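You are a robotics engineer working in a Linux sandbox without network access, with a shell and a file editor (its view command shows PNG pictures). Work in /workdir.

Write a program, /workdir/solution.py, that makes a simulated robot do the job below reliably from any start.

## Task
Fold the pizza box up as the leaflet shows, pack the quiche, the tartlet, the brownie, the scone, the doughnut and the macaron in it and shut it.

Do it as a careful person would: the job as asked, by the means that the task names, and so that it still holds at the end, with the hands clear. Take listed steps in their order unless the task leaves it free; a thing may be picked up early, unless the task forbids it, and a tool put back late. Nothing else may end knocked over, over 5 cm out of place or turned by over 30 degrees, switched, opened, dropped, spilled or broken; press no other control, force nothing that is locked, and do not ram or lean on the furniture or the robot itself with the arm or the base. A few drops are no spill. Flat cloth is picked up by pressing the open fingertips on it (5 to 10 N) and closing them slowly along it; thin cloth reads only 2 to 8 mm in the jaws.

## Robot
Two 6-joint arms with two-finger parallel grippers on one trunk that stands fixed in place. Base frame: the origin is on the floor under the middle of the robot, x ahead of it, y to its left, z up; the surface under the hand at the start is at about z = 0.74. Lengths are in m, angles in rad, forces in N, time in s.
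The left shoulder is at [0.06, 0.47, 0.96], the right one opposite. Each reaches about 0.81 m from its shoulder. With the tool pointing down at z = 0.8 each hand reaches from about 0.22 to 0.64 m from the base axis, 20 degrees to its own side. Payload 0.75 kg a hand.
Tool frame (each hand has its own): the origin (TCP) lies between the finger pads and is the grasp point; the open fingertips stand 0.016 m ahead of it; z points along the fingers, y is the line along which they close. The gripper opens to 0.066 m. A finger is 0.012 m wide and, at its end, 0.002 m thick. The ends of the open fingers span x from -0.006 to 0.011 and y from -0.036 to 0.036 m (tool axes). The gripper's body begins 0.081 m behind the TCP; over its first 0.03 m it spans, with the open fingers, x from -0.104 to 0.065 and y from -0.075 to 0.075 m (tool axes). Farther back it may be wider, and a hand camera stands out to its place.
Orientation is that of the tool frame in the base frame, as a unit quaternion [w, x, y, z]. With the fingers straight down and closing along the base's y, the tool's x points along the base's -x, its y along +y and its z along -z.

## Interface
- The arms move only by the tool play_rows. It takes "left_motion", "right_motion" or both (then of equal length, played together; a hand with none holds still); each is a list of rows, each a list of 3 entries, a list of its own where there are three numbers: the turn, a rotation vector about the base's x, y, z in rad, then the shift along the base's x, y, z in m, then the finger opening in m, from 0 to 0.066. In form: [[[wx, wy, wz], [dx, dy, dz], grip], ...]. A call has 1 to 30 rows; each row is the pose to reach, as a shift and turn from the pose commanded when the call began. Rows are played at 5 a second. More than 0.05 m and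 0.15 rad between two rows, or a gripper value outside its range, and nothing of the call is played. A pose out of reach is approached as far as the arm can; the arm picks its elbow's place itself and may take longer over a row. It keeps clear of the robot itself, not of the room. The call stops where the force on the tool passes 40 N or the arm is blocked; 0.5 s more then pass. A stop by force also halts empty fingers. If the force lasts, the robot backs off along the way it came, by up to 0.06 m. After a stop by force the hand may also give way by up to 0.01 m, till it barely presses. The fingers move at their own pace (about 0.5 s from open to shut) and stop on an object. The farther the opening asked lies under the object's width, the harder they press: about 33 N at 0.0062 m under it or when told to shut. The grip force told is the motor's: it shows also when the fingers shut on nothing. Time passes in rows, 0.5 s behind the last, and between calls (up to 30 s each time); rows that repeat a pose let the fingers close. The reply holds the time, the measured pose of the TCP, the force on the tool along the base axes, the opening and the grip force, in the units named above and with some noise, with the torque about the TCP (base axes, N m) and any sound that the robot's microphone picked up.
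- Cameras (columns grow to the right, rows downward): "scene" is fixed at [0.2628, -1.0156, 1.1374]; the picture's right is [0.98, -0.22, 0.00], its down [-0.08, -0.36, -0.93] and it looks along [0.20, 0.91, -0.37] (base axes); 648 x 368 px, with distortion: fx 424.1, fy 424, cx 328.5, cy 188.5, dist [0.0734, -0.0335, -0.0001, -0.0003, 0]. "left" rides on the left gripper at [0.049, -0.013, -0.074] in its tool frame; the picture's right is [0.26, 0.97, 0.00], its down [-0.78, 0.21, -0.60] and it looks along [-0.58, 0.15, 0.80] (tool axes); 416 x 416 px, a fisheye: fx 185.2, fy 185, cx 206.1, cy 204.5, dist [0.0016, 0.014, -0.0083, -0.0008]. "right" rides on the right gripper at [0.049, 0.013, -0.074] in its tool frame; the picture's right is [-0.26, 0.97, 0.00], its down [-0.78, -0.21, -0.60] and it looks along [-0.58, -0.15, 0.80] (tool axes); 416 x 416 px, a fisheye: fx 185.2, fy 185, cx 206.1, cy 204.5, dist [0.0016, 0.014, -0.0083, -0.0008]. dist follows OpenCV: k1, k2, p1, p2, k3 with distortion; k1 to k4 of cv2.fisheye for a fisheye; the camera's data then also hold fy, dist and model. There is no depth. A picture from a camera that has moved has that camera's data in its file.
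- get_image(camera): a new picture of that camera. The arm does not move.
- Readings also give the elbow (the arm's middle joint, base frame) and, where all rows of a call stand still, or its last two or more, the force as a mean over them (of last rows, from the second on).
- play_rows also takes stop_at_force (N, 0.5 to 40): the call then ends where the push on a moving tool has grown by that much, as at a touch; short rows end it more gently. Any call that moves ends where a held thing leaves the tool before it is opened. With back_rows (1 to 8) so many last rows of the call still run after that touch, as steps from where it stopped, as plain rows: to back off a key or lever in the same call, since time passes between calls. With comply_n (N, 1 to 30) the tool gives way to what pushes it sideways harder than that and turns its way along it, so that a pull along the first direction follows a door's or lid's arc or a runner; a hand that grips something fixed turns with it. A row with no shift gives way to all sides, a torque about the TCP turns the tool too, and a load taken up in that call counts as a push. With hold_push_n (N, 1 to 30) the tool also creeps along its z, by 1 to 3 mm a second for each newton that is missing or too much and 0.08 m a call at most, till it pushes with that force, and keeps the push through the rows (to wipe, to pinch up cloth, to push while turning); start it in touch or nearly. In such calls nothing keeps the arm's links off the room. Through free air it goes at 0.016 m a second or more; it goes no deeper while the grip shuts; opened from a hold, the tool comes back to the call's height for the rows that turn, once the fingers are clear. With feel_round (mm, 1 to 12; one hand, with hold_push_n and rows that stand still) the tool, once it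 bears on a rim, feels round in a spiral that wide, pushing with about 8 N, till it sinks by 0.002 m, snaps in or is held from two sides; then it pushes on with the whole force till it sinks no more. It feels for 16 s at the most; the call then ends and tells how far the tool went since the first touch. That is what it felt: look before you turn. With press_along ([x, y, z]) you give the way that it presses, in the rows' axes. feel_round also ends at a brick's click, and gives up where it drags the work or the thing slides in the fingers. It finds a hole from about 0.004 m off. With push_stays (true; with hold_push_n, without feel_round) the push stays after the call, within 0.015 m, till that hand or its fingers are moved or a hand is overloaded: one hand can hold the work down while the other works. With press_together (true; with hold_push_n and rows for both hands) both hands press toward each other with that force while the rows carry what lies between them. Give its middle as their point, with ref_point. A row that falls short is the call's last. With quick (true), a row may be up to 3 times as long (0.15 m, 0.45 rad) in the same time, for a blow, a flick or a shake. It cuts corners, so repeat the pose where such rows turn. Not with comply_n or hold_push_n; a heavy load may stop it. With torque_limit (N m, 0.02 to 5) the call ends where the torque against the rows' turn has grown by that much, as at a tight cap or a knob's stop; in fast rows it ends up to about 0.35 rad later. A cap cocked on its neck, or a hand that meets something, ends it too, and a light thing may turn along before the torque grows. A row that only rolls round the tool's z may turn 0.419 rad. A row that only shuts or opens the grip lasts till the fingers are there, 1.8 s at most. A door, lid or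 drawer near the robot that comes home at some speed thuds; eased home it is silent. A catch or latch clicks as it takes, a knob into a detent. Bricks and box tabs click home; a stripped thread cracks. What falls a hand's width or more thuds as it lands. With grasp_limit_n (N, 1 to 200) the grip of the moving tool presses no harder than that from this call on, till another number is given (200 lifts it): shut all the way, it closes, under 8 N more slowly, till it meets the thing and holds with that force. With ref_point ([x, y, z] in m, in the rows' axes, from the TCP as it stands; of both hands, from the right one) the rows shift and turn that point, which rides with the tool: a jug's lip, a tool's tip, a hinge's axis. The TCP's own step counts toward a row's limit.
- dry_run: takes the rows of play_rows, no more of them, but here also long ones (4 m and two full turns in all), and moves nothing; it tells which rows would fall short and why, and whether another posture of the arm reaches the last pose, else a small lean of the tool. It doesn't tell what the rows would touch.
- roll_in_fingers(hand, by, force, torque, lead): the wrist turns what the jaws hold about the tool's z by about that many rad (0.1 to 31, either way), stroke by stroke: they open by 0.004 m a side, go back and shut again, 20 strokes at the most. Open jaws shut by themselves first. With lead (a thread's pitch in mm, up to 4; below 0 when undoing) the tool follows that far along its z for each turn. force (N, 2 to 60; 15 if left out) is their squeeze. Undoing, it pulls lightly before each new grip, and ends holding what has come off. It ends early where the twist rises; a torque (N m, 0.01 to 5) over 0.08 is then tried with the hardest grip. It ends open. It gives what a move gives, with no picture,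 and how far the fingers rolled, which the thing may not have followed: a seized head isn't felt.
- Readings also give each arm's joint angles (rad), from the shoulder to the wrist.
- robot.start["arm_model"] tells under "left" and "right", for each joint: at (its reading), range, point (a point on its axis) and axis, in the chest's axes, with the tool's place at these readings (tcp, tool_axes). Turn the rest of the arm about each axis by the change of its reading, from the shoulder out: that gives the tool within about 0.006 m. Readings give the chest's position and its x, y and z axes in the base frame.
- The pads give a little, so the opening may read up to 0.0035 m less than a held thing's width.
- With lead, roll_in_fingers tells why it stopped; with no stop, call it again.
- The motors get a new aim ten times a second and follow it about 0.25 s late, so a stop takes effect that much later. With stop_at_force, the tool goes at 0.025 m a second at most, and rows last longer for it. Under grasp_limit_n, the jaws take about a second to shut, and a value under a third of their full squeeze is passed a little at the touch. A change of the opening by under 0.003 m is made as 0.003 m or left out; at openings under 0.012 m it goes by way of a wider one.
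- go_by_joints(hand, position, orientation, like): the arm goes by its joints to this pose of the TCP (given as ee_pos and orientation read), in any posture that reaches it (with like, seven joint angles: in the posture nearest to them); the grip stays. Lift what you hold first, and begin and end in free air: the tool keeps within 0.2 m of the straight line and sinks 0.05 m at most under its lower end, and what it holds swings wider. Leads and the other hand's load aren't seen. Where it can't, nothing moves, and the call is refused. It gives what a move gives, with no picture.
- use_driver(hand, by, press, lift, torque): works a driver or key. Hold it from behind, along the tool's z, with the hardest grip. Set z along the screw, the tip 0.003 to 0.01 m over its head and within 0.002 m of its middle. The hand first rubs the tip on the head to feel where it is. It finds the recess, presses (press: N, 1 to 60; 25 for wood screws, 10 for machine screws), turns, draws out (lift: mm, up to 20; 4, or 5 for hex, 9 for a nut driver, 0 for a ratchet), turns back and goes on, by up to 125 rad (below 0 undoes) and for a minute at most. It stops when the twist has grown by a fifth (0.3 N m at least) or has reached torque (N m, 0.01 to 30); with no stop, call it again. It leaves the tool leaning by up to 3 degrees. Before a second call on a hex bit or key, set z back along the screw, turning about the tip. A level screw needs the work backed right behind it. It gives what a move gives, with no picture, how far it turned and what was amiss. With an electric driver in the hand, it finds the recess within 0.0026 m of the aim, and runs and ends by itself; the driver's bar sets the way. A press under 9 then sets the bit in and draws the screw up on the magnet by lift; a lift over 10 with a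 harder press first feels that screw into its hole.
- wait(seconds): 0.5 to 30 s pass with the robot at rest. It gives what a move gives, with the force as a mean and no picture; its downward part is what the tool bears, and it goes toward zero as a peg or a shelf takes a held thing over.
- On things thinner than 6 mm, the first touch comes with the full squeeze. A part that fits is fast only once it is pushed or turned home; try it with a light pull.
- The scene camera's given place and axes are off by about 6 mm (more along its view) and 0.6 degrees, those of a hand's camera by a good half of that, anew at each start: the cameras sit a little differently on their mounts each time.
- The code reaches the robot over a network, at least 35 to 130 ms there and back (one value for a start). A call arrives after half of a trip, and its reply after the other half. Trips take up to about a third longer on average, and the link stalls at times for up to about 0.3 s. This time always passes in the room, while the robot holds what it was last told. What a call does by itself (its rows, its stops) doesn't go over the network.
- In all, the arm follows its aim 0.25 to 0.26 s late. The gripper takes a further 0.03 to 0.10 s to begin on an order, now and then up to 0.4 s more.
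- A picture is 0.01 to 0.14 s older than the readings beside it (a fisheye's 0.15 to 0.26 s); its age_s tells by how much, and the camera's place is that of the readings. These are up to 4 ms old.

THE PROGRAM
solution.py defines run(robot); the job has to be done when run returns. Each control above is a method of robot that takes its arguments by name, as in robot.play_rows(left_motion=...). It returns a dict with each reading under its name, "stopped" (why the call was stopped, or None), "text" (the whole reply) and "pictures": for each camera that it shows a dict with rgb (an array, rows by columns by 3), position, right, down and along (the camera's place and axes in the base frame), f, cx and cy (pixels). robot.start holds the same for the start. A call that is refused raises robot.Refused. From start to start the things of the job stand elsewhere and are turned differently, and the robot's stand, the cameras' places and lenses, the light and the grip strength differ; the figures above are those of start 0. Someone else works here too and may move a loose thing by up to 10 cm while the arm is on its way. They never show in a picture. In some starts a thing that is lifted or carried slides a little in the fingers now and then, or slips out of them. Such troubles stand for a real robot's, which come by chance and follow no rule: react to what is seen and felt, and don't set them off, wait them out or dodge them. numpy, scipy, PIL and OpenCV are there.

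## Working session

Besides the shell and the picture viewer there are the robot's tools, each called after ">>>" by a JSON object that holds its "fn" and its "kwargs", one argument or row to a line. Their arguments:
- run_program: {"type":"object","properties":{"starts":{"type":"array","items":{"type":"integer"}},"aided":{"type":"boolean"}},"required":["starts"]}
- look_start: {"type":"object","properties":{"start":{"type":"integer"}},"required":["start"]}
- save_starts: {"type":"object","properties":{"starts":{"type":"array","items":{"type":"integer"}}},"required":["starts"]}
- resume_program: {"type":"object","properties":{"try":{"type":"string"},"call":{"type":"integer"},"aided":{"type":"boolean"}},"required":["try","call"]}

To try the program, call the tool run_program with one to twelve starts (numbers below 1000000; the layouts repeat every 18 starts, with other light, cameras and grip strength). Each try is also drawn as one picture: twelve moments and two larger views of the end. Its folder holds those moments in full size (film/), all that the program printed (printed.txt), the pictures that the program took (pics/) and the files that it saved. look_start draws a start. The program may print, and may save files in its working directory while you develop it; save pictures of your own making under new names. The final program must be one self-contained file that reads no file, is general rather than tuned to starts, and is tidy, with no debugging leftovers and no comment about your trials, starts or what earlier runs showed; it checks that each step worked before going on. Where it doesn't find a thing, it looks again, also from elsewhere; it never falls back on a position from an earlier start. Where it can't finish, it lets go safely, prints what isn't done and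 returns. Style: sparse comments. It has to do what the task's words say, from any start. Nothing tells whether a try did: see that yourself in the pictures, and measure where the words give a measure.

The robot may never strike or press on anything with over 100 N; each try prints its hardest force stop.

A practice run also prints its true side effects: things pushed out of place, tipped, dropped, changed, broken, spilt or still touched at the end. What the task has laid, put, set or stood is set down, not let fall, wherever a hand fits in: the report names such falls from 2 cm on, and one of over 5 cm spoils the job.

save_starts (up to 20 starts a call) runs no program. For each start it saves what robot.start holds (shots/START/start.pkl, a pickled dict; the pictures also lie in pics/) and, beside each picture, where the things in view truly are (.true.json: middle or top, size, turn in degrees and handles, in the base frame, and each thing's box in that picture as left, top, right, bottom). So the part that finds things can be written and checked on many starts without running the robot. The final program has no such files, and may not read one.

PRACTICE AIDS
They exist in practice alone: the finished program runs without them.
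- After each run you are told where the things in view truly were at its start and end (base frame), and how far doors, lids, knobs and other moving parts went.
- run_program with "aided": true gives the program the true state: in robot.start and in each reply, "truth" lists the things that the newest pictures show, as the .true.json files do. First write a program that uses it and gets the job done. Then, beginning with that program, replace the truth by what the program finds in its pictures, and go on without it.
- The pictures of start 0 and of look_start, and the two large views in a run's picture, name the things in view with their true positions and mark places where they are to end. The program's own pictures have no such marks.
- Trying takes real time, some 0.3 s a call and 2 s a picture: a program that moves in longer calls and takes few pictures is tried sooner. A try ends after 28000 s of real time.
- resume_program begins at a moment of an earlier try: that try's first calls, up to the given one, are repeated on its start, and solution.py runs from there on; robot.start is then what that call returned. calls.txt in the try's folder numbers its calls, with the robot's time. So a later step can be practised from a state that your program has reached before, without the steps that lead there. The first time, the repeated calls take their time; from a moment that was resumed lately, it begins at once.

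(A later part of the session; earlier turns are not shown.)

View /workdir/v/a.png

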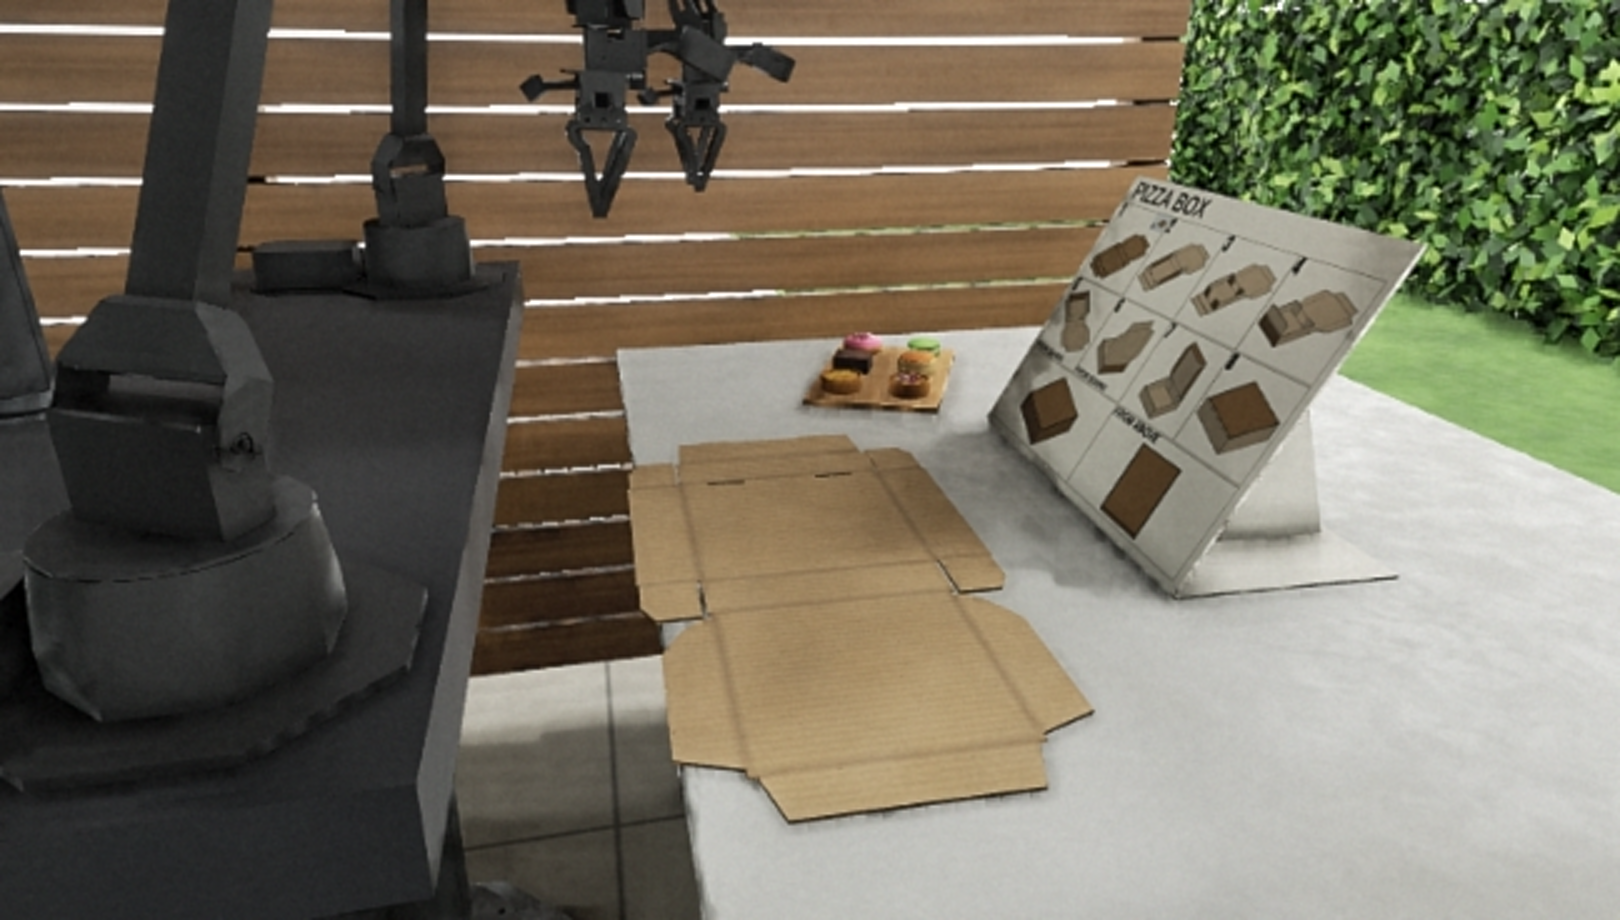

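View /workdir/v/b.png

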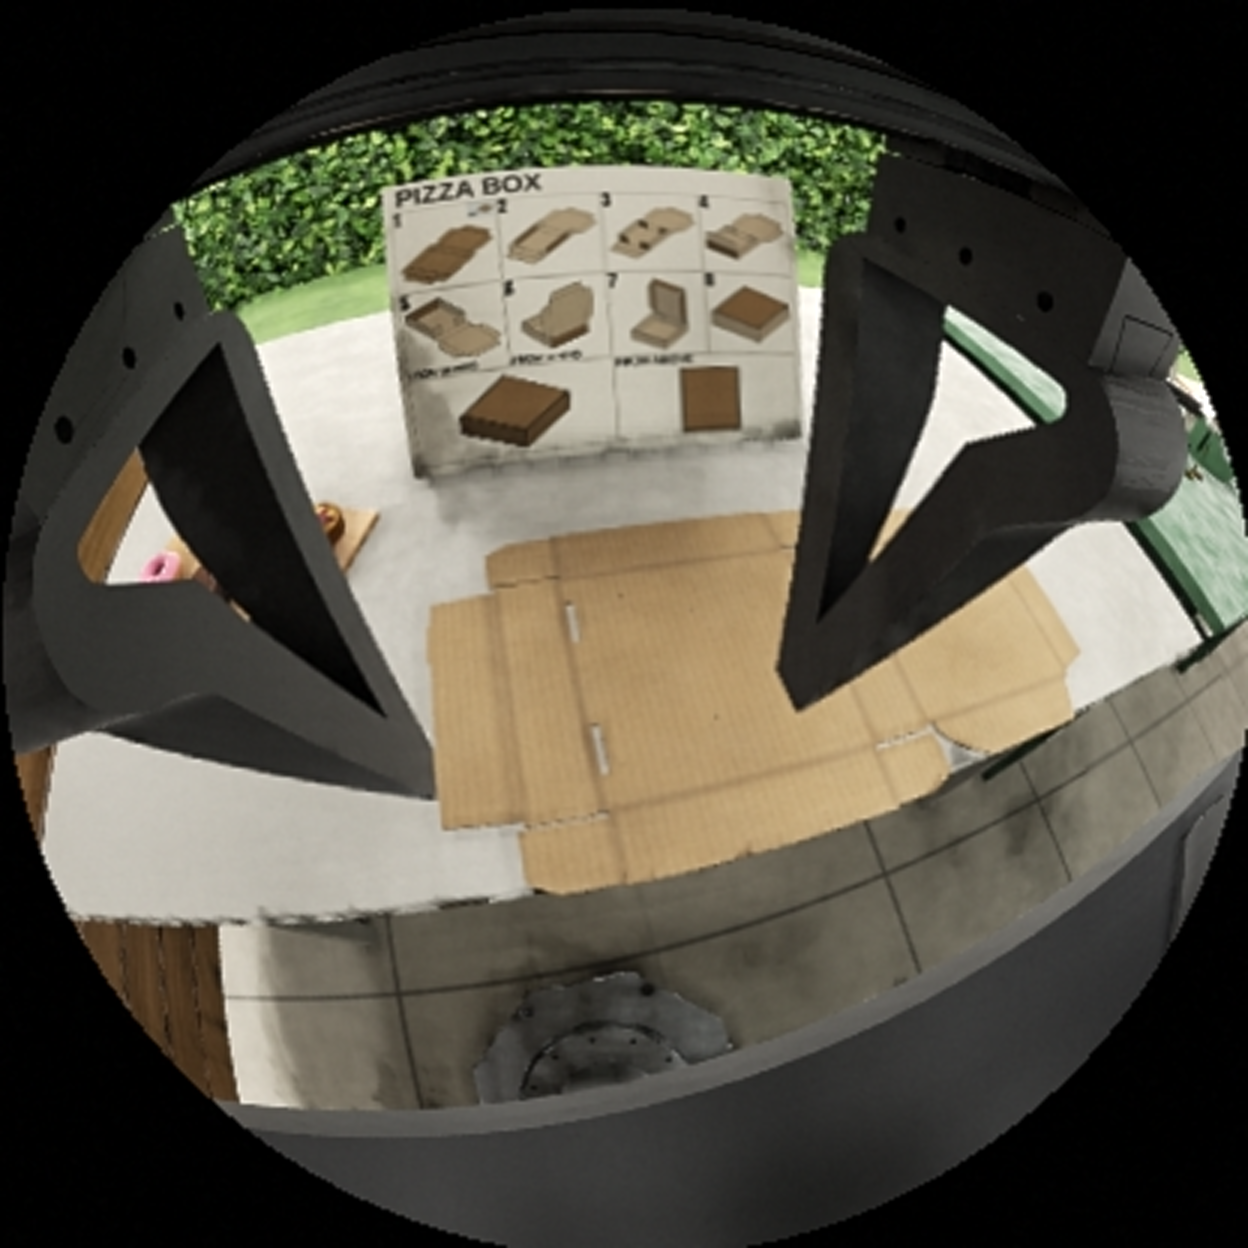

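View /workdir/v/sc0.png

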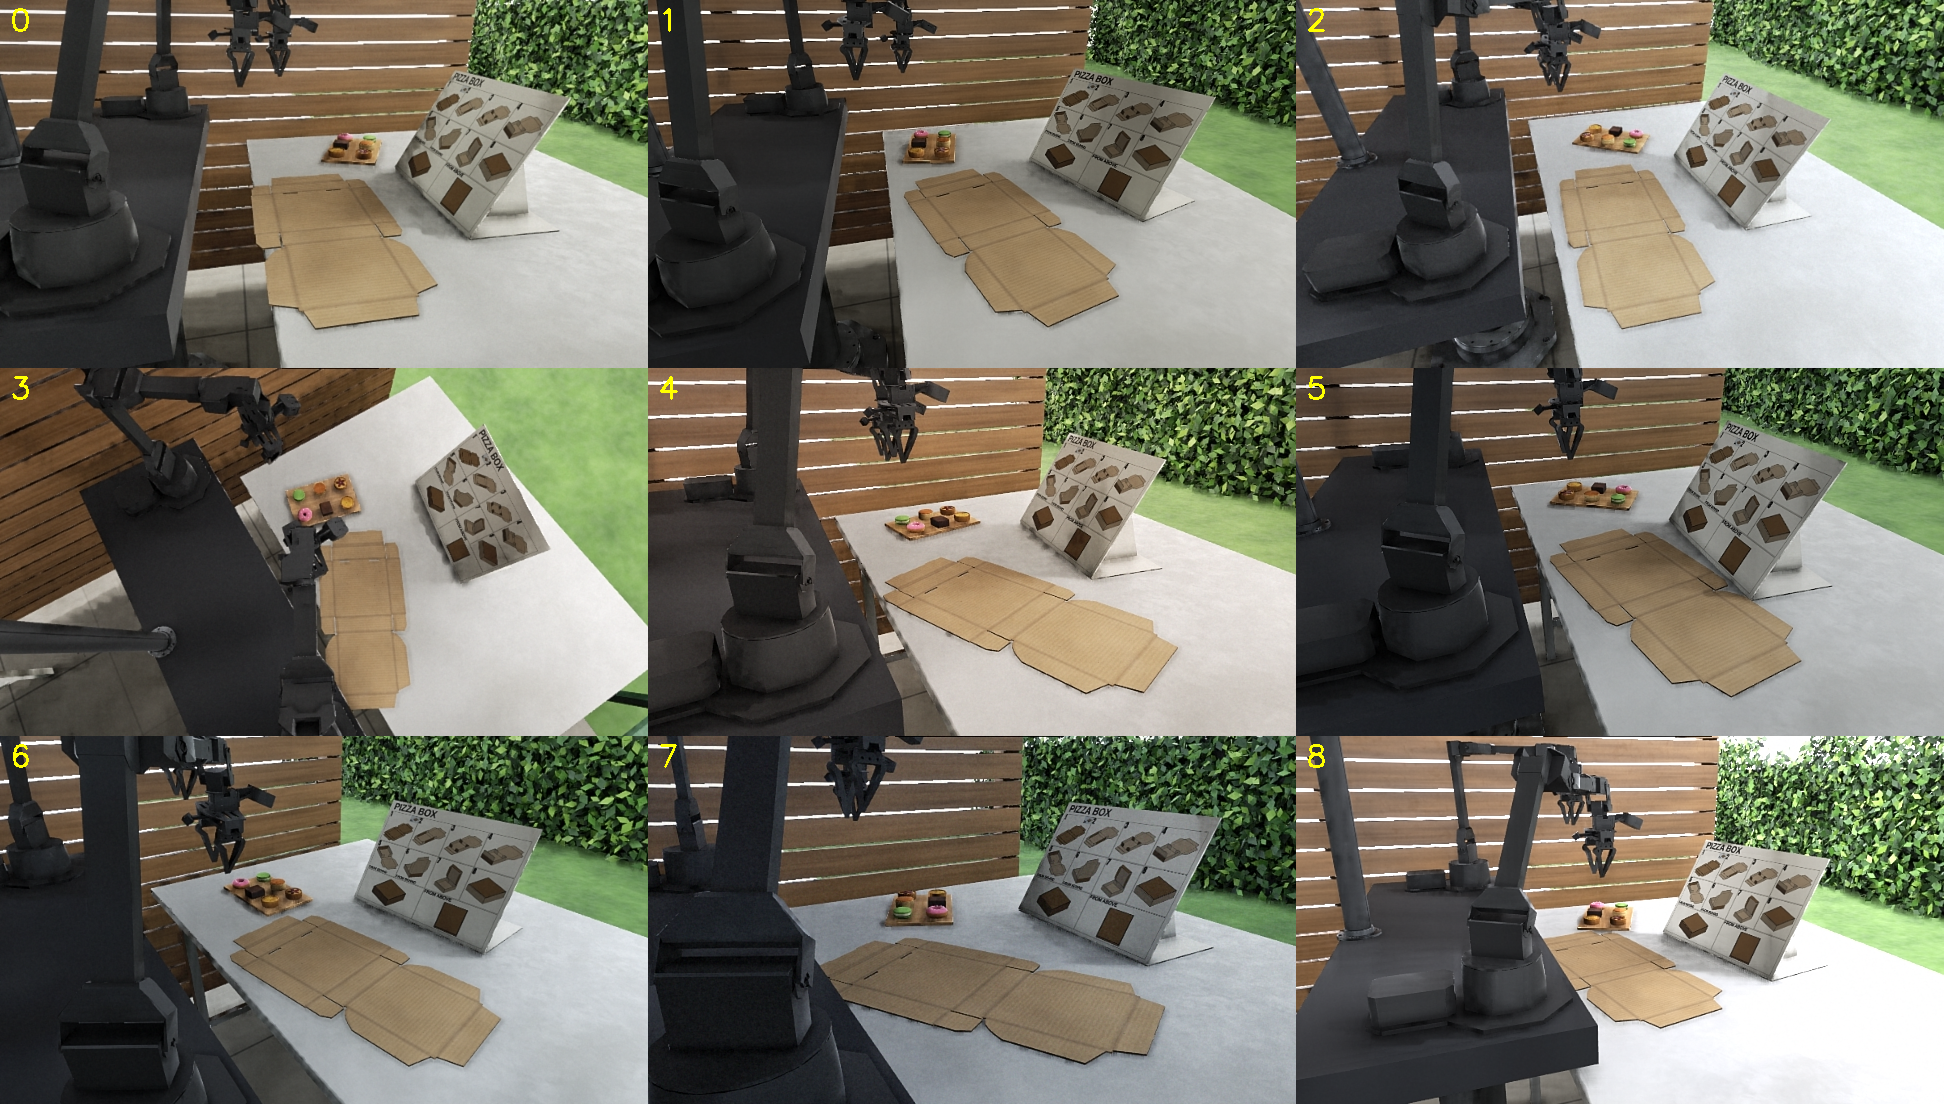

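View /workdir/v/sc1.png

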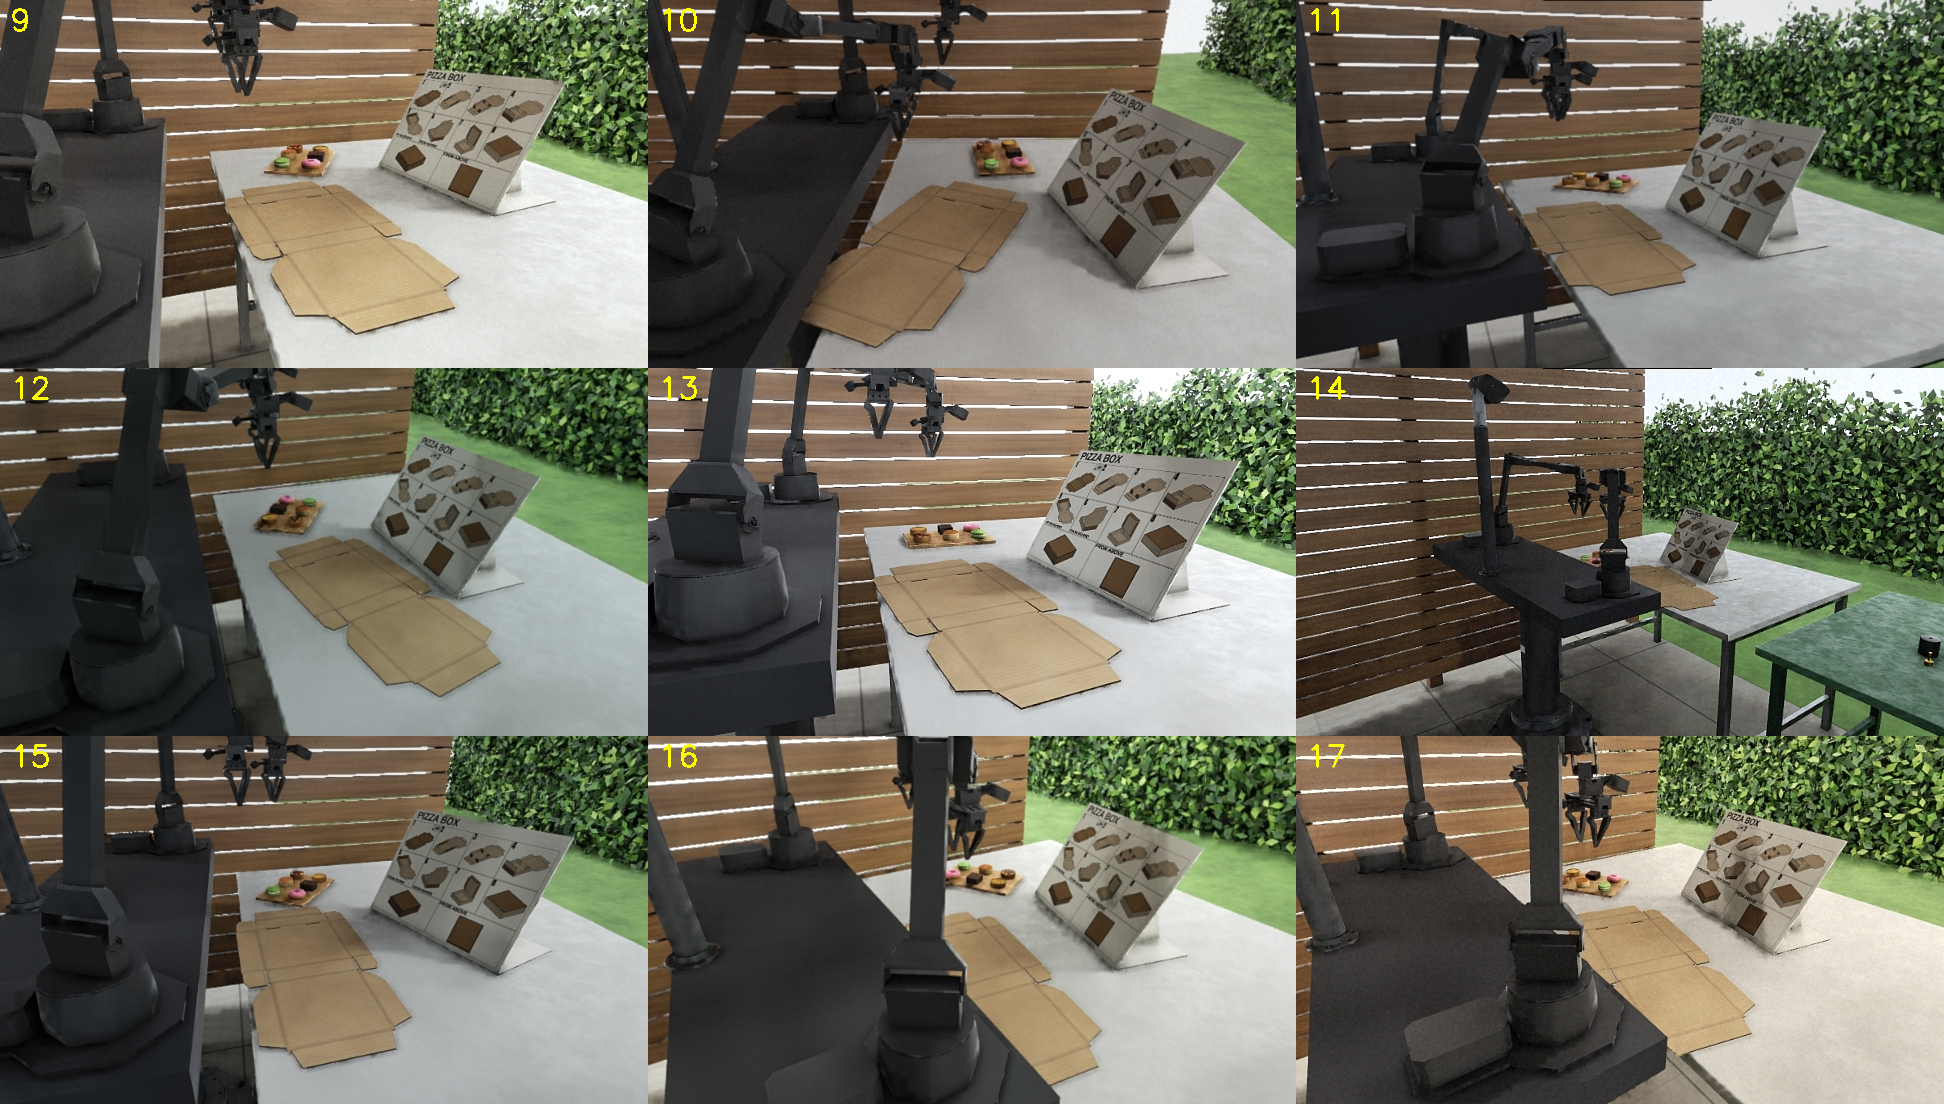

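```bash
cd /workdir; cat > lay.py <<'E'
import json,glob,pickle,sys
import numpy as np
def things(i):
    T={}
    for f in glob.glob(f'shots/{i}/pics/*.true.json'):
        for t in json.load(open(f))['things']:
            T.setdefault(t['name'],t)
    return T
if __name__=='__main__':
    names=set()
    for i in range(18):
        T=things(i); names|=set(T)
        s=pickle.load(open(f'shots/{i}/start.pkl','rb'))
        b=T['pizza box'];p=T.get('pastry board',{})
        print(i,b['centre'],b['size'],b['yaw'],'board',p.get('centre'),p.get('yaw'),'chest',s['chest position'],s['chest axes'][0], s['left_ee_pos'],s['right_ee_pos'])
    print(names)
    for i in range(18):
        T=things(i)
        print(i,[(n,T[n]['size']) for n in ['quiche','tartlet','brownie','scone','doughnut','macaron'] if n in T])
    for i in range(18):
        s=pickle.load(open(f'shots/{i}/start.pkl','rb'))
        print(i,{c:(p['rgb'].shape,p['f'],p['model'],p['position'].round(3).tolist()) for c,p in s['pictures'].items()}, s['arm_model']['left']['point'][0], s['arm_model']['right']['point'][0])
E
python3 lay.py
```

```text
0 [0.435, -0.171, 0.741] [0.193, 0.203, 0.003] 179.0 board [0.627, 0.227, 0.745] -24.0 chest [-0.0, -0.0, 0.9601] [1.0, -0.0004, 0.0] [0.4034, 0.2403, 0.9955] [0.2844, -0.0476, 1.0138]
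1 [0.509, -0.207, 0.741] [0.193, 0.203, 0.003] -167.0 board [0.455, 0.216, 0.745] -12.0 chest [0.0001, -0.0001, 0.9599] [1.0, -0.0004, 0.0] [0.3898, 0.3022, 0.9964] [0.2741, -0.0918, 1.06]
2 [0.435, -0.269, 0.741] [0.193, 0.203, 0.003] 176.0 board [0.533, 0.134, 0.745] -126.0 chest [-0.0, 0.0001, 0.96] [1.0, -0.0004, 0.0] [0.3325, 0.1205, 0.988] [0.3292, -0.1261, 1.0386]
3 [0.416, -0.166, 0.741] [0.193, 0.203, 0.003] 151.0 board [0.471, 0.185, 0.745] 76.0 chest [-0.0001, -0.0001, 0.96] [1.0, 0.0, 0.0] [0.3332, 0.2524, 1.0756] [0.2822, -0.0601, 1.0265]
4 [0.445, -0.257, 0.741] [0.193, 0.203, 0.003] -155.0 board [0.511, 0.219, 0.745] 101.0 chest [0.0001, 0.0001, 0.96] [1.0, -0.0004, 0.0] [0.3745, 0.1839, 0.9783] [0.3404, -0.0915, 1.0265]
5 [0.439, -0.247, 0.741] [0.193, 0.203, 0.003] -169.0 board [0.489, 0.225, 0.745] -122.0 chest [-0.0, 0.0001, 0.9601] [1.0, 0.0, 0.0] [0.4416, 0.2833, 1.0173] [0.3384, -0.0967, 0.9873]
6 [0.497, -0.192, 0.741] [0.193, 0.203, 0.003] -169.0 board [0.569, 0.185, 0.745] 4.0 chest [0.0, -0.0001, 0.9601] [1.0, -0.0004, 0.0] [0.3896, 0.2496, 1.0512] [0.3408, -0.0887, 0.9766]
7 [0.384, -0.092, 0.741] [0.193, 0.203, 0.003] -148.0 board [0.533, 0.29, 0.745] 154.0 chest [-0.0001, -0.0002, 0.96] [1.0, -0.0004, 0.0] [0.4024, 0.3859, 0.9856] [0.2866, -0.0253, 1.0472]
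8 [0.327, -0.091, 0.741] [0.193, 0.203, 0.003] -168.0 board None None chest [0.0002, 0.0, 0.96] [1.0, -0.0004, 0.0] [0.3774, 0.3349, 1.0518] [0.3476, -0.0514, 0.9627]
9 [0.45, -0.124, 0.741] [0.193, 0.203, 0.003] -176.0 board None None chest [0.0, 0.0001, 0.9599] [1.0, 0.0, 0.0] [0.3332, 0.2533, 1.0713] [0.3429, -0.0776, 1.0031]
10 [0.389, -0.093, 0.741] [0.193, 0.203, 0.003] 155.0 board None None chest [0.0002, -0.0001, 0.96] [1.0, -0.0004, 0.0] [0.3671, 0.2835, 1.0513] [0.2857, -0.0266, 0.9422]
11 [0.386, -0.155, 0.741] [0.193, 0.203, 0.003] 179.0 board [0.548, 0.243, 0.745] -131.0 chest [0.0001, 0.0, 0.9599] [1.0, -0.0004, 0.0] [0.467, 0.3749, 0.9707] [0.351, -0.018, 1.0147]
12 [0.498, -0.194, 0.741] [0.193, 0.203, 0.003] -169.0 board [0.47, 0.21, 0.745] -34.0 chest [0.0001, 0.0, 0.9598] [1.0, -0.0004, 0.0] [0.4233, 0.3049, 1.0422] [0.3472, -0.0566, 1.0135]
13 [0.407, -0.22, 0.741] [0.193, 0.203, 0.003] -172.0 board [0.482, 0.209, 0.745] -91.0 chest [0.0, 0.0, 0.9599] [1.0, 0.0, 0.0] [0.4616, 0.3235, 0.9846] [0.2826, -0.0602, 1.0546]
14 [0.448, -0.256, 0.741] [0.193, 0.203, 0.003] 166.0 board [0.454, 0.139, 0.745] 98.0 chest [-0.0001, -0.0, 0.9602] [1.0, -0.0004, 0.0] [0.3222, 0.1465, 1.0054] [0.3364, -0.1066, 1.0185]
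15 [0.385, -0.156, 0.741] [0.193, 0.203, 0.003] -178.0 board [0.438, 0.204, 0.745] 143.0 chest [0.0001, -0.0, 0.9599] [1.0, -0.0004, 0.0] [0.386, 0.2287, 1.0306] [0.2781, -0.0775, 1.0719]
16 [0.301, -0.146, 0.741] [0.193, 0.203, 0.003] 173.0 board [0.568, 0.224, 0.745] 32.0 chest [-0.0001, -0.0001, 0.96] [1.0, -0.0004, 0.0] [0.3896, 0.312, 0.9824] [0.3466, -0.0587, 0.9712]
17 [0.394, -0.216, 0.741] [0.193, 0.203, 0.003] 166.0 board None None chest [-0.0, -0.0, 0.96] [1.0, -0.0004, 0.0] [0.3137, 0.1639, 1.0383] [0.3336, -0.1129, 0.9996]
{'tartlet', 'pizza box wall top', 'pizza box right side', 'pizza box left front ear', 'pizza box front wall', 'pizza box right front ear', 'brownie', 'pizza box inside', 'quiche', 'macaron', 'pizza box', 'doughnut', 'pastry board', 'pizza box right back ear', 'pizza box inner wall', 'pizza box back wall', 'scone', 'pizza box left side'}
0 [('quiche', [0.05, 0.05, 0.019]), ('tartlet', [0.05, 0.05, 0.019]), ('brownie', [0.046, 0.04, 0.021]), ('scone', [0.046, 0.046, 0.026]), ('doughnut', [0.052, 0.052, 0.022]), ('macaron', [0.044, 0.044, 0.022])]
1 [('quiche', [0.05, 0.05, 0.019]), ('tartlet', [0.05, 0.05, 0.019]), ('brownie', [0.046, 0.04, 0.021]), ('scone', [0.046, 0.046, 0.026]), ('doughnut', [0.052, 0.052, 0.022]), ('macaron', [0.044, 0.044, 0.022])]
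2 [('quiche', [0.05, 0.05, 0.019]), ('tartlet', [0.05, 0.05, 0.019]), ('brownie', [0.046, 0.04, 0.021]), ('scone', [0.046, 0.046, 0.026]), ('doughnut', [0.052, 0.052, 0.022]), ('macaron', [0.044, 0.044, 0.022])]
3 [('quiche', [0.05, 0.05, 0.019]), ('tartlet', [0.05, 0.05, 0.019]), ('brownie', [0.046, 0.04, 0.021]), ('scone', [0.046, 0.046, 0.026]), ('doughnut', [0.052, 0.052, 0.022]), ('macaron', [0.044, 0.044, 0.022])]
4 [('quiche', [0.05, 0.05, 0.019]), ('tartlet', [0.05, 0.05, 0.019]), ('brownie', [0.046, 0.04, 0.021]), ('scone', [0.046, 0.046, 0.026]), ('doughnut', [0.052, 0.052, 0.022]), ('macaron', [0.044, 0.044, 0.022])]
5 [('quiche', [0.05, 0.05, 0.019]), ('tartlet', [0.05, 0.05, 0.019]), ('brownie', [0.046, 0.04, 0.021]), ('scone', [0.046, 0.046, 0.026]), ('doughnut', [0.052, 0.052, 0.022]), ('macaron', [0.044, 0.044, 0.022])]
6 [('quiche', [0.05, 0.05, 0.019]), ('tartlet', [0.05, 0.05, 0.019]), ('brownie', [0.046, 0.04, 0.021]), ('scone', [0.046, 0.046, 0.026]), ('doughnut', [0.052, 0.052, 0.022]), ('macaron', [0.044, 0.044, 0.022])]
7 [('quiche', [0.05, 0.05, 0.019]), ('tartlet', [0.05, 0.05, 0.019]), ('brownie', [0.046, 0.04, 0.021]), ('scone', [0.046, 0.046, 0.026]), ('doughnut', [0.052, 0.052, 0.022]), ('macaron', [0.044, 0.044, 0.022])]
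8 [('quiche', [0.05, 0.05, 0.019]), ('tartlet', [0.05, 0.05, 0.019]), ('brownie', [0.046, 0.04, 0.021]), ('scone', [0.046, 0.046, 0.026]), ('doughnut', [0.052, 0.052, 0.022]), ('macaron', [0.044, 0.044, 0.022])]
9 [('quiche', [0.05, 0.05, 0.019]), ('tartlet', [0.05, 0.05, 0.019]), ('brownie', [0.046, 0.04, 0.021]), ('scone', [0.046, 0.046, 0.026]), ('doughnut', [0.052, 0.052, 0.022]), ('macaron', [0.044, 0.044, 0.022])]
10 [('quiche', [0.05, 0.05, 0.019]), ('tartlet', [0.05, 0.05, 0.019]), ('brownie', [0.046, 0.04, 0.021]), ('scone', [0.046, 0.046, 0.026]), ('doughnut', [0.052, 0.052, 0.022]), ('macaron', [0.044, 0.044, 0.022])]
11 [('quiche', [0.05, 0.05, 0.019]), ('tartlet', [0.05, 0.05, 0.019]), ('brownie', [0.046, 0.04, 0.021]), ('scone', [0.046, 0.046, 0.026]), ('doughnut', [0.052, 0.052, 0.022]), ('macaron', [0.044, 0.044, 0.022])]
12 [('quiche', [0.05, 0.05, 0.019]), ('tartlet', [0.05, 0.05, 0.019]), ('brownie', [0.046, 0.04, 0.021]), ('scone', [0.046, 0.046, 0.026]), ('doughnut', [0.052, 0.052, 0.022]), ('macaron', [0.044, 0.044, 0.022])]
13 [('quiche', [0.05, 0.05, 0.019]), ('tartlet', [0.05, 0.05, 0.019]), ('brownie', [0.046, 0.04, 0.021]), ('scone', [0.046, 0.046, 0.026]), ('doughnut', [0.052, 0.052, 0.022]), ('macaron', [0.044, 0.044, 0.022])]
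14 [('quiche', [0.05, 0.05, 0.019]), ('tartlet', [0.05, 0.05, 0.019]), ('brownie', [0.046, 0.04, 0.021]), ('scone', [0.046, 0.046, 0.026]), ('doughnut', [0.052, 0.052, 0.022]), ('macaron', [0.044, 0.044, 0.022])]
15 [('quiche', [0.05, 0.05, 0.019]), ('tartlet', [0.05, 0.05, 0.019]), ('brownie', [0.046, 0.04, 0.021]), ('scone', [0.046, 0.046, 0.026]), ('doughnut', [0.052, 0.052, 0.022]), ('macaron', [0.044, 0.044, 0.022])]
16 [('quiche', [0.05, 0.05, 0.019]), ('tartlet', [0.05, 0.05, 0.019]), ('brownie', [0.046, 0.04, 0.021]), ('scone', [0.046, 0.046, 0.026]), ('doughnut', [0.052, 0.052, 0.022]), ('macaron', [0.044, 0.044, 0.022])]
17 [('quiche', [0.05, 0.05, 0.019]), ('tartlet', [0.05, 0.05, 0.019]), ('brownie', [0.046, 0.04, 0.021]), ('scone', [0.046, 0.046, 0.026]), ('doughnut', [0.052, 0.052, 0.022]), ('macaron', [0.044, 0.044, 0.022])]
0 {'scene': ((368, 648, 3), 424.1, 'radial', [0.263, -1.016, 1.137]), 'right': ((416, 416, 3), 185.2, 'fisheye', [0.236, -0.034, 1.087]), 'left': ((416, 416, 3), 185.2, 'fisheye', [0.356, 0.227, 1.069])} [0.06, 0.47, -0.048] [0.06, -0.47, -0.048]
1 {'scene': ((368, 648, 3), 383.8, 'radial', [0.313, -1.001, 1.222]), 'right': ((416, 416, 3), 185.2, 'fisheye', [0.226, -0.078, 1.134]), 'left': ((416, 416, 3), 185.2, 'fisheye', [0.343, 0.289, 1.07])} [0.06, 0.47, -0.048] [0.06, -0.47, -0.0481]
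2 {'scene': ((368, 648, 3), 352.9, 'radial', [0.215, -1.036, 1.288]), 'right': ((416, 416, 3), 185.2, 'fisheye', [0.282, -0.112, 1.112]), 'left': ((416, 416, 3), 185.2, 'fisheye', [0.285, 0.107, 1.061])} [0.06, 0.47, -0.048] [0.06, -0.47, -0.0481]
3 {'scene': ((368, 648, 3), 320.1, 'radial', [0.208, -0.278, 1.861]), 'right': ((416, 416, 3), 185.2, 'fisheye', [0.234, -0.046, 1.1]), 'left': ((416, 416, 3), 185.2, 'fisheye', [0.286, 0.239, 1.15])} [0.06, 0.47, -0.048] [0.06, -0.47, -0.0481]
4 {'scene': ((368, 648, 3), 449.5, 'radial', [0.088, -1.029, 1.205]), 'right': ((416, 416, 3), 185.2, 'fisheye', [0.293, -0.078, 1.1]), 'left': ((416, 416, 3), 185.2, 'fisheye', [0.328, 0.17, 1.052])} [0.06, 0.47, -0.048] [0.06, -0.47, -0.0481]
5 {'scene': ((368, 648, 3), 428.0, 'radial', [0.141, -1.028, 1.225]), 'right': ((416, 416, 3), 185.2, 'fisheye', [0.291, -0.083, 1.061]), 'left': ((416, 416, 3), 185.2, 'fisheye', [0.395, 0.27, 1.091])} [0.06, 0.47, -0.048] [0.06, -0.47, -0.0481]
6 {'scene': ((368, 648, 3), 404.8, 'radial', [0.036, -0.839, 1.259]), 'right': ((416, 416, 3), 185.2, 'fisheye', [0.293, -0.074, 1.05]), 'left': ((416, 416, 3), 185.2, 'fisheye', [0.342, 0.236, 1.125])} [0.06, 0.47, -0.048] [0.06, -0.47, -0.0481]
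7 {'scene': ((368, 648, 3), 492.3, 'radial', [0.044, -0.834, 1.113]), 'right': ((416, 416, 3), 185.2, 'fisheye', [0.239, -0.011, 1.121]), 'left': ((416, 416, 3), 185.2, 'fisheye', [0.355, 0.373, 1.059])} [0.06, 0.47, -0.048] [0.06, -0.47, -0.0481]
8 {'scene': ((368, 648, 3), 492.3, 'radial', [-0.008, -1.233, 1.188]), 'right': ((416, 416, 3), 185.2, 'fisheye', [0.3, -0.038, 1.036]), 'left': ((416, 416, 3), 185.2, 'fisheye', [0.331, 0.322, 1.125])} [0.06, 0.47, -0.048] [0.06, -0.47, -0.0481]
9 {'scene': ((368, 648, 3), 439.7, 'radial', [0.216, -0.939, 1.087]), 'right': ((416, 416, 3), 185.2, 'fisheye', [0.295, -0.064, 1.077]), 'left': ((416, 416, 3), 185.2, 'fisheye', [0.286, 0.24, 1.144])} [0.06, 0.47, -0.048] [0.06, -0.47, -0.0481]
10 {'scene': ((368, 648, 3), 436.1, 'radial', [0.443, -0.972, 1.238]), 'right': ((416, 416, 3), 185.2, 'fisheye', [0.238, -0.012, 1.016]), 'left': ((416, 416, 3), 185.2, 'fisheye', [0.32, 0.27, 1.125])} [0.06, 0.47, -0.048] [0.06, -0.47, -0.0481]
11 {'scene': ((368, 648, 3), 492.3, 'radial', [0.028, -1.305, 1.142]), 'right': ((416, 416, 3), 185.2, 'fisheye', [0.303, -0.004, 1.088]), 'left': ((416, 416, 3), 185.2, 'fisheye', [0.421, 0.362, 1.044])} [0.06, 0.47, -0.048] [0.06, -0.47, -0.0481]
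12 {'scene': ((368, 648, 3), 396.9, 'radial', [0.168, -0.958, 1.267]), 'right': ((416, 416, 3), 185.2, 'fisheye', [0.3, -0.043, 1.087]), 'left': ((416, 416, 3), 185.2, 'fisheye', [0.376, 0.292, 1.116])} [0.06, 0.47, -0.048] [0.06, -0.47, -0.0481]
13 {'scene': ((368, 648, 3), 441.0, 'radial', [0.199, -1.054, 1.07]), 'right': ((416, 416, 3), 185.2, 'fisheye', [0.235, -0.046, 1.128]), 'left': ((416, 416, 3), 185.2, 'fisheye', [0.414, 0.31, 1.058])} [0.06, 0.47, -0.0481] [0.06, -0.47, -0.048]
14 {'scene': ((368, 648, 3), 492.3, 'radial', [-0.988, -1.845, 1.441]), 'right': ((416, 416, 3), 185.2, 'fisheye', [0.289, -0.093, 1.092]), 'left': ((416, 416, 3), 185.2, 'fisheye', [0.275, 0.133, 1.079])} [0.06, 0.47, -0.048] [0.06, -0.47, -0.0481]
15 {'scene': ((368, 648, 3), 388.1, 'radial', [0.255, -0.981, 1.19]), 'right': ((416, 416, 3), 185.2, 'fisheye', [0.23, -0.064, 1.146]), 'left': ((416, 416, 3), 185.2, 'fisheye', [0.339, 0.215, 1.104])} [0.06, 0.47, -0.048] [0.06, -0.47, -0.0481]
16 {'scene': ((368, 648, 3), 409.2, 'radial', [-0.093, -0.85, 1.282]), 'right': ((416, 416, 3), 185.2, 'fisheye', [0.3, -0.045, 1.043]), 'left': ((416, 416, 3), 185.2, 'fisheye', [0.343, 0.299, 1.056])} [0.06, 0.47, -0.048] [0.06, -0.47, -0.0481]
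17 {'scene': ((368, 648, 3), 378.9, 'radial', [-0.108, -0.904, 1.225]), 'right': ((416, 416, 3), 185.2, 'fisheye', [0.286, -0.099, 1.073]), 'left': ((416, 416, 3), 185.2, 'fisheye', [0.266, 0.15, 1.111])} [0.06, 0.47, -0.048] [0.06, -0.47, -0.0481]
```

```bash
cd /workdir; cat > geo.py <<'E'
import numpy as np, cv2
from scipy.spatial.transform import Rotation as Rot
def rays(cam, uv):
    uv=np.asarray(uv,float).reshape(-1,1,2)
    K=np.array([[cam['f'],0,cam['cx']],[0,cam['fy'],cam['cy']],[0,0,1.]])
    if cam['model']=='fisheye':
        x=(uv[:,0]-[cam['cx'],cam['cy']])/[cam['f'],cam['fy']]
        td=np.linalg.norm(x,axis=1); t=td.copy(); k=cam['dist']
        for _ in range(10):
            t=td/(1+k[0]*t**2+k[1]*t**4+k[2]*t**6+k[3]*t**8)
        d=np.c_[x/np.maximum(td,1e-9)[:,None]*np.sin(t)[:,None],np.cos(t)]
    else:
        p=cv2.undistortPoints(uv,K,np.array(cam['dist'],float))[:,0]
        d=np.c_[p,np.ones(len(p))]; d/=np.linalg.norm(d,axis=1)[:,None]
    return d@np.array([cam['right'],cam['down'],cam['along']])
def onplane(cam,uv,z):
    d=rays(cam,uv); o=np.array(cam['position'])
    return o+d*((z-o[2])/d[:,2])[:,None]
def project(cam,P):
    q=(np.asarray(P,float).reshape(-1,3)-cam['position'])@np.array([cam['right'],cam['down'],cam['along']]).T
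    k=cam['dist']
    if cam['model']=='fisheye':
        r=np.hypot(q[:,0],q[:,1]); t=np.arctan2(r,q[:,2])
        td=t*(1+k[0]*t**2+k[1]*t**4+k[2]*t**6+k[3]*t**8)
        x=q[:,:2]*(td/np.maximum(r,1e-12))[:,None]
    else:
        x=q[:,:2]/np.maximum(q[:,2:],1e-3); r2=np.minimum((x**2).sum(1),1.5)
        a,b=x[:,0],x[:,1]
        s=1+k[0]*r2+k[1]*r2**2+k[4]*r2**3
        x=np.c_[a*s+2*k[2]*a*b+k[3]*(r2+2*a*a), b*s+k[2]*(r2+2*b*b)+2*k[3]*a*b]
    return x*[cam['f'],cam['fy']]+[cam['cx'],cam['cy']]
def ortho(cam,x0,x1,y0,y1,z,res=0.001):
    # picture: up = +x, left = +y
    xs=np.arange(x1,x0,-res); ys=np.arange(y1,y0,-res)
    X,Y=np.meshgrid(xs,ys,indexing='ij')
    uv=project(cam,np.c_[X.ravel(),Y.ravel(),np.full(X.size,z)]).astype(np.float32).reshape(*X.shape,2)
    return cv2.remap(cam['rgb'],uv[...,0],uv[...,1],cv2.INTER_CUBIC)
E
python3 -c "
from geo import *
import pickle
s=pickle.load(open('shots/0/start.pkl','rb'))
c=s['pictures']['scene']
print(onplane(c,[(396,167),(470,238),(559,230),(247,140),(278,367)],0.74))
ims=[]
for i in [0,3,10,16,8,7]:
  s=pickle.load(open(f'shots/{i}/start.pkl','rb'))
  ims.append(np.vstack([ortho(s['pictures'][c],0.1,0.9,-0.8,0.5,0.742,0.002) for c in ['scene','right']]))
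cv2.imwrite('v/a.png',np.vstack([np.hstack(ims[:3]),np.hstack(ims[3:])])[:,:,::-1])
"
```

```text
[[ 0.71092839  0.08214815  0.74      ]
 [ 0.69424717 -0.35536727  0.74      ]
 [ 0.88432821 -0.36155403  0.74      ]
 [ 0.30304767  0.47825746  0.74      ]
 [ 0.29214518 -0.60399668  0.74      ]]
```

View /workdir/v/a.png

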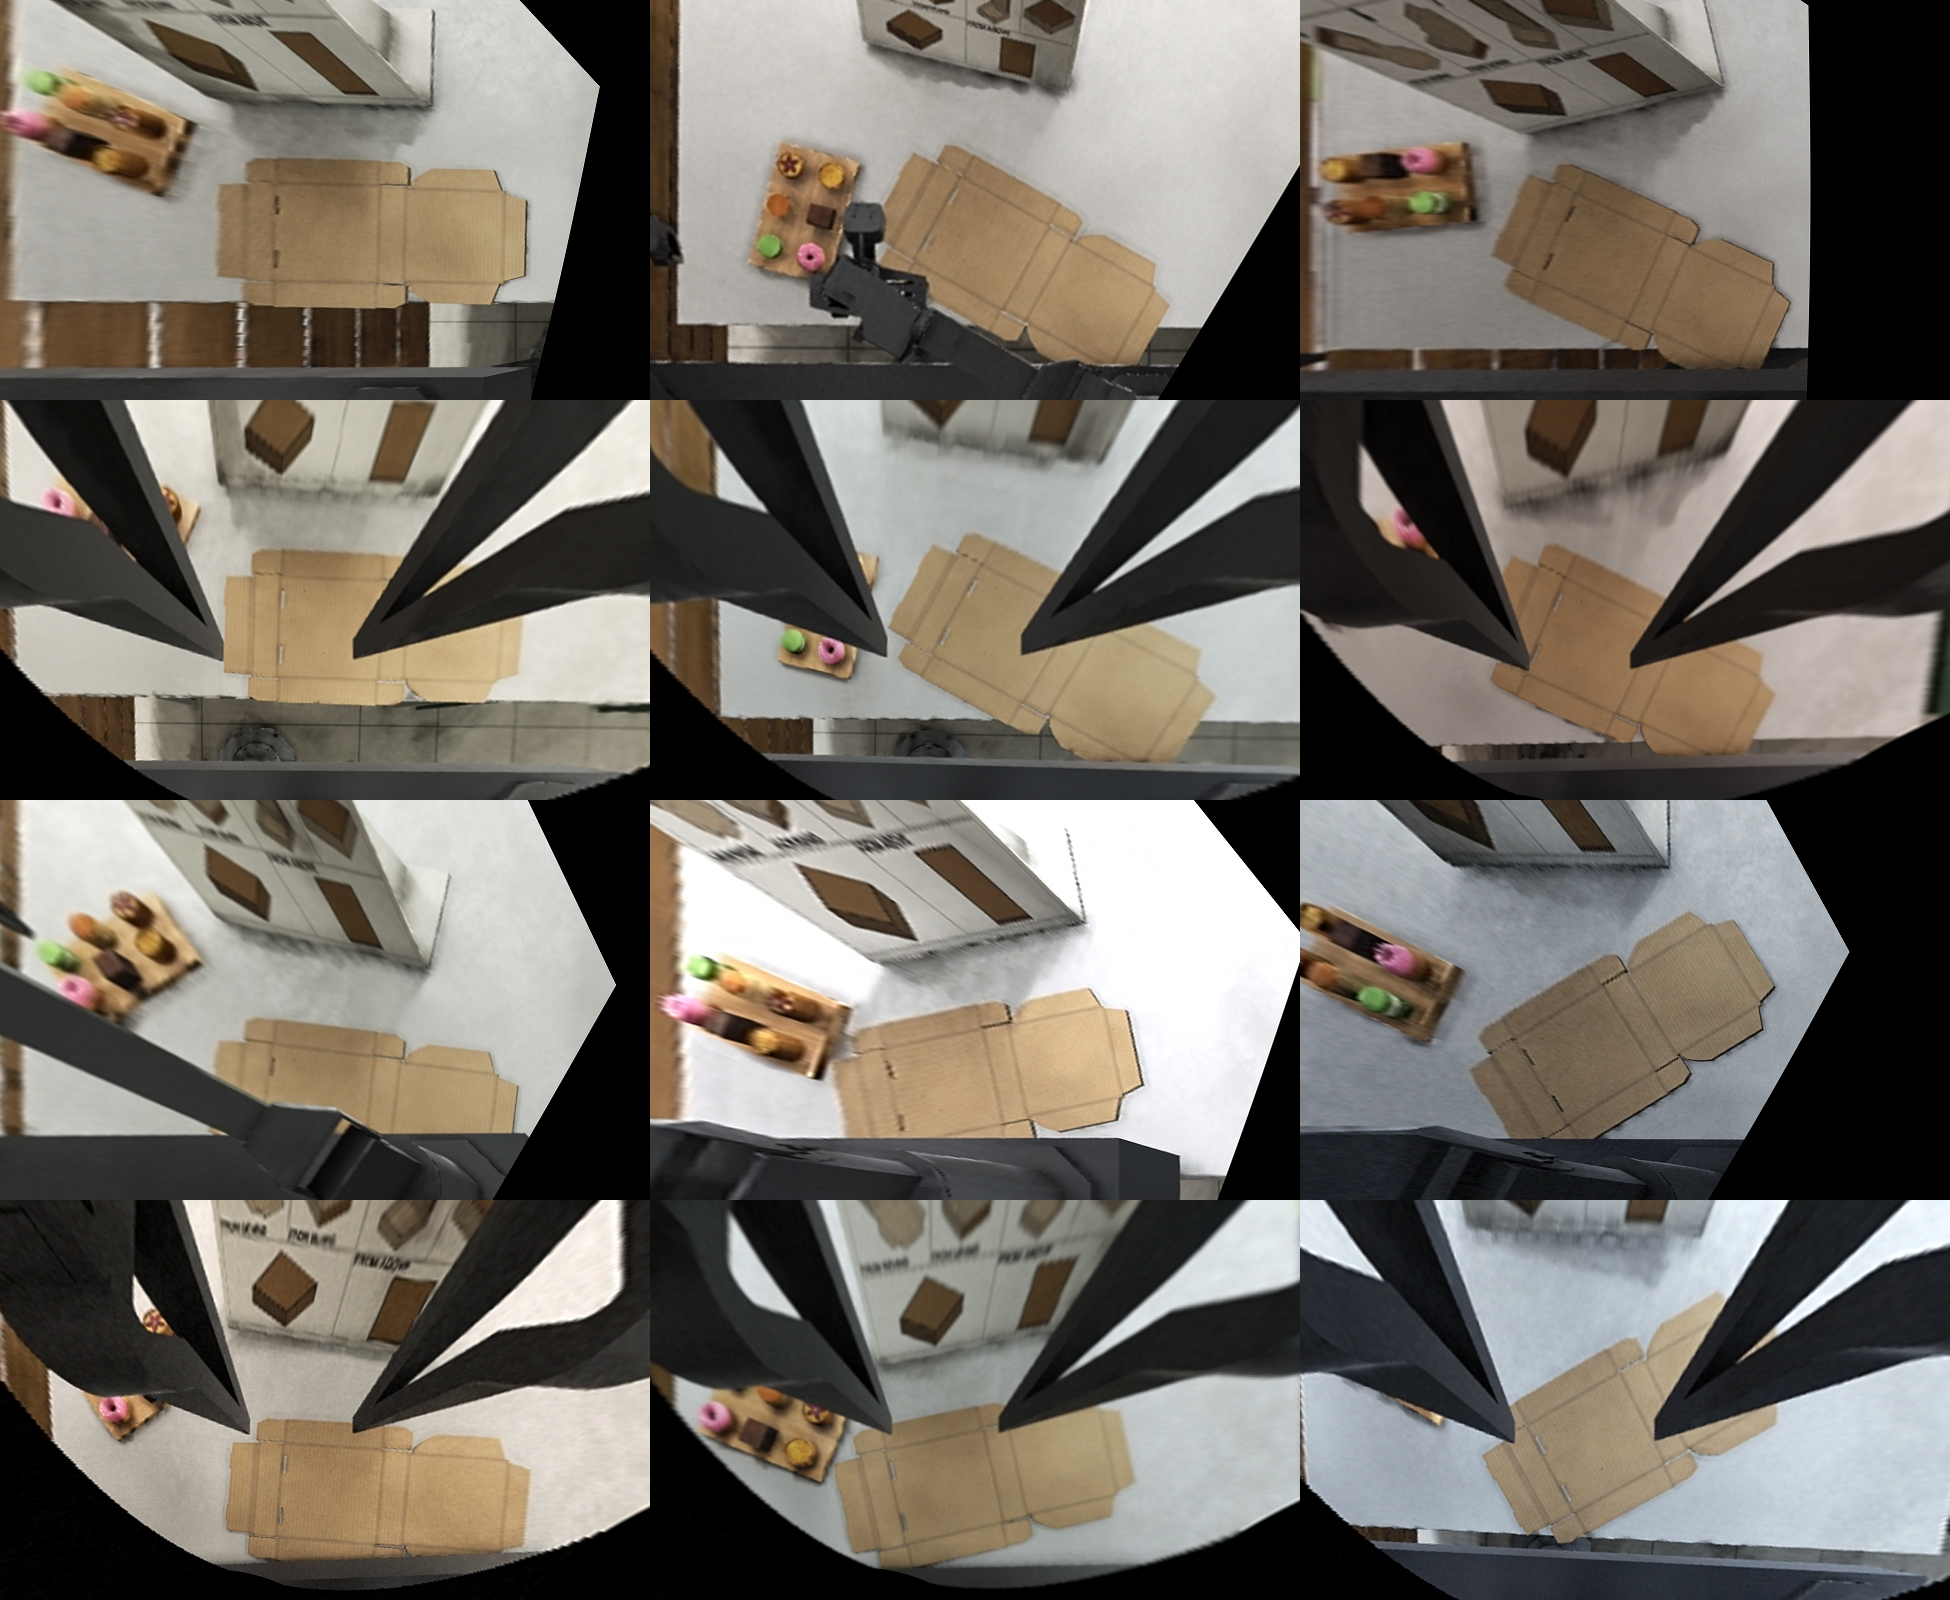

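```bash
cd /workdir; cat > solution.py <<'E'
import numpy as np, pickle
from scipy.spatial.transform import Rotation as Rot
DOWN=Rot.from_quat([0,1,0,0])
def q2r(q): return Rot.from_quat([q[1],q[2],q[3],q[0]])
def run(robot):
    cmd={h:[np.array(robot.start[h+'_ee_pos']),q2r(robot.start[h+'_orientation'])] for h in ('left','right')}
    log=[]
    def move(h,p,R,g=0.066):
        p=np.array(p,float);p0,R0=cmd[h]
        w=(R*R0.inv()).as_rotvec();d=p-p0
        n=int(max(np.linalg.norm(w)/0.12,np.linalg.norm(d)/0.04))+1
        rows=[[(w*k/n).tolist(),(d*k/n).tolist(),g] for k in range(1,n+1)]
        r=robot.play_rows(**{h+'_motion':rows+[rows[-1]]*2})
        cmd[h]=[p,R]
        print(r['text'],list(r.keys()),list(r['pictures']))
        return r
    def pic(c):
        r=robot.get_image(camera=c);log.append(r);print(r['text'][:300]);return r
    R=Rot.from_rotvec([0,-0.45,0])*DOWN
    for y,z,x in [(0.0,0.93,0.70),(-0.1,0.93,0.70),(-0.2,0.93,0.70),(-0.28,0.93,0.70),(-0.28,0.86,0.67),(-0.2,0.86,0.67),(-0.1,0.86,0.67),(0.0,0.86,0.67)]:
        move('right',[x,y,z],R);pic('right')
    pic('scene')
    move('right',[0.35,-0.2,0.95],DOWN);pic('right')
    move('right',[0.40,-0.1,0.87],DOWN);pic('right')
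    move('right',[0.40,-0.4,0.87],DOWN);pic('right')
    pickle.dump(log,open('log.pkl','wb'))
E
```

```text
(no output)
```

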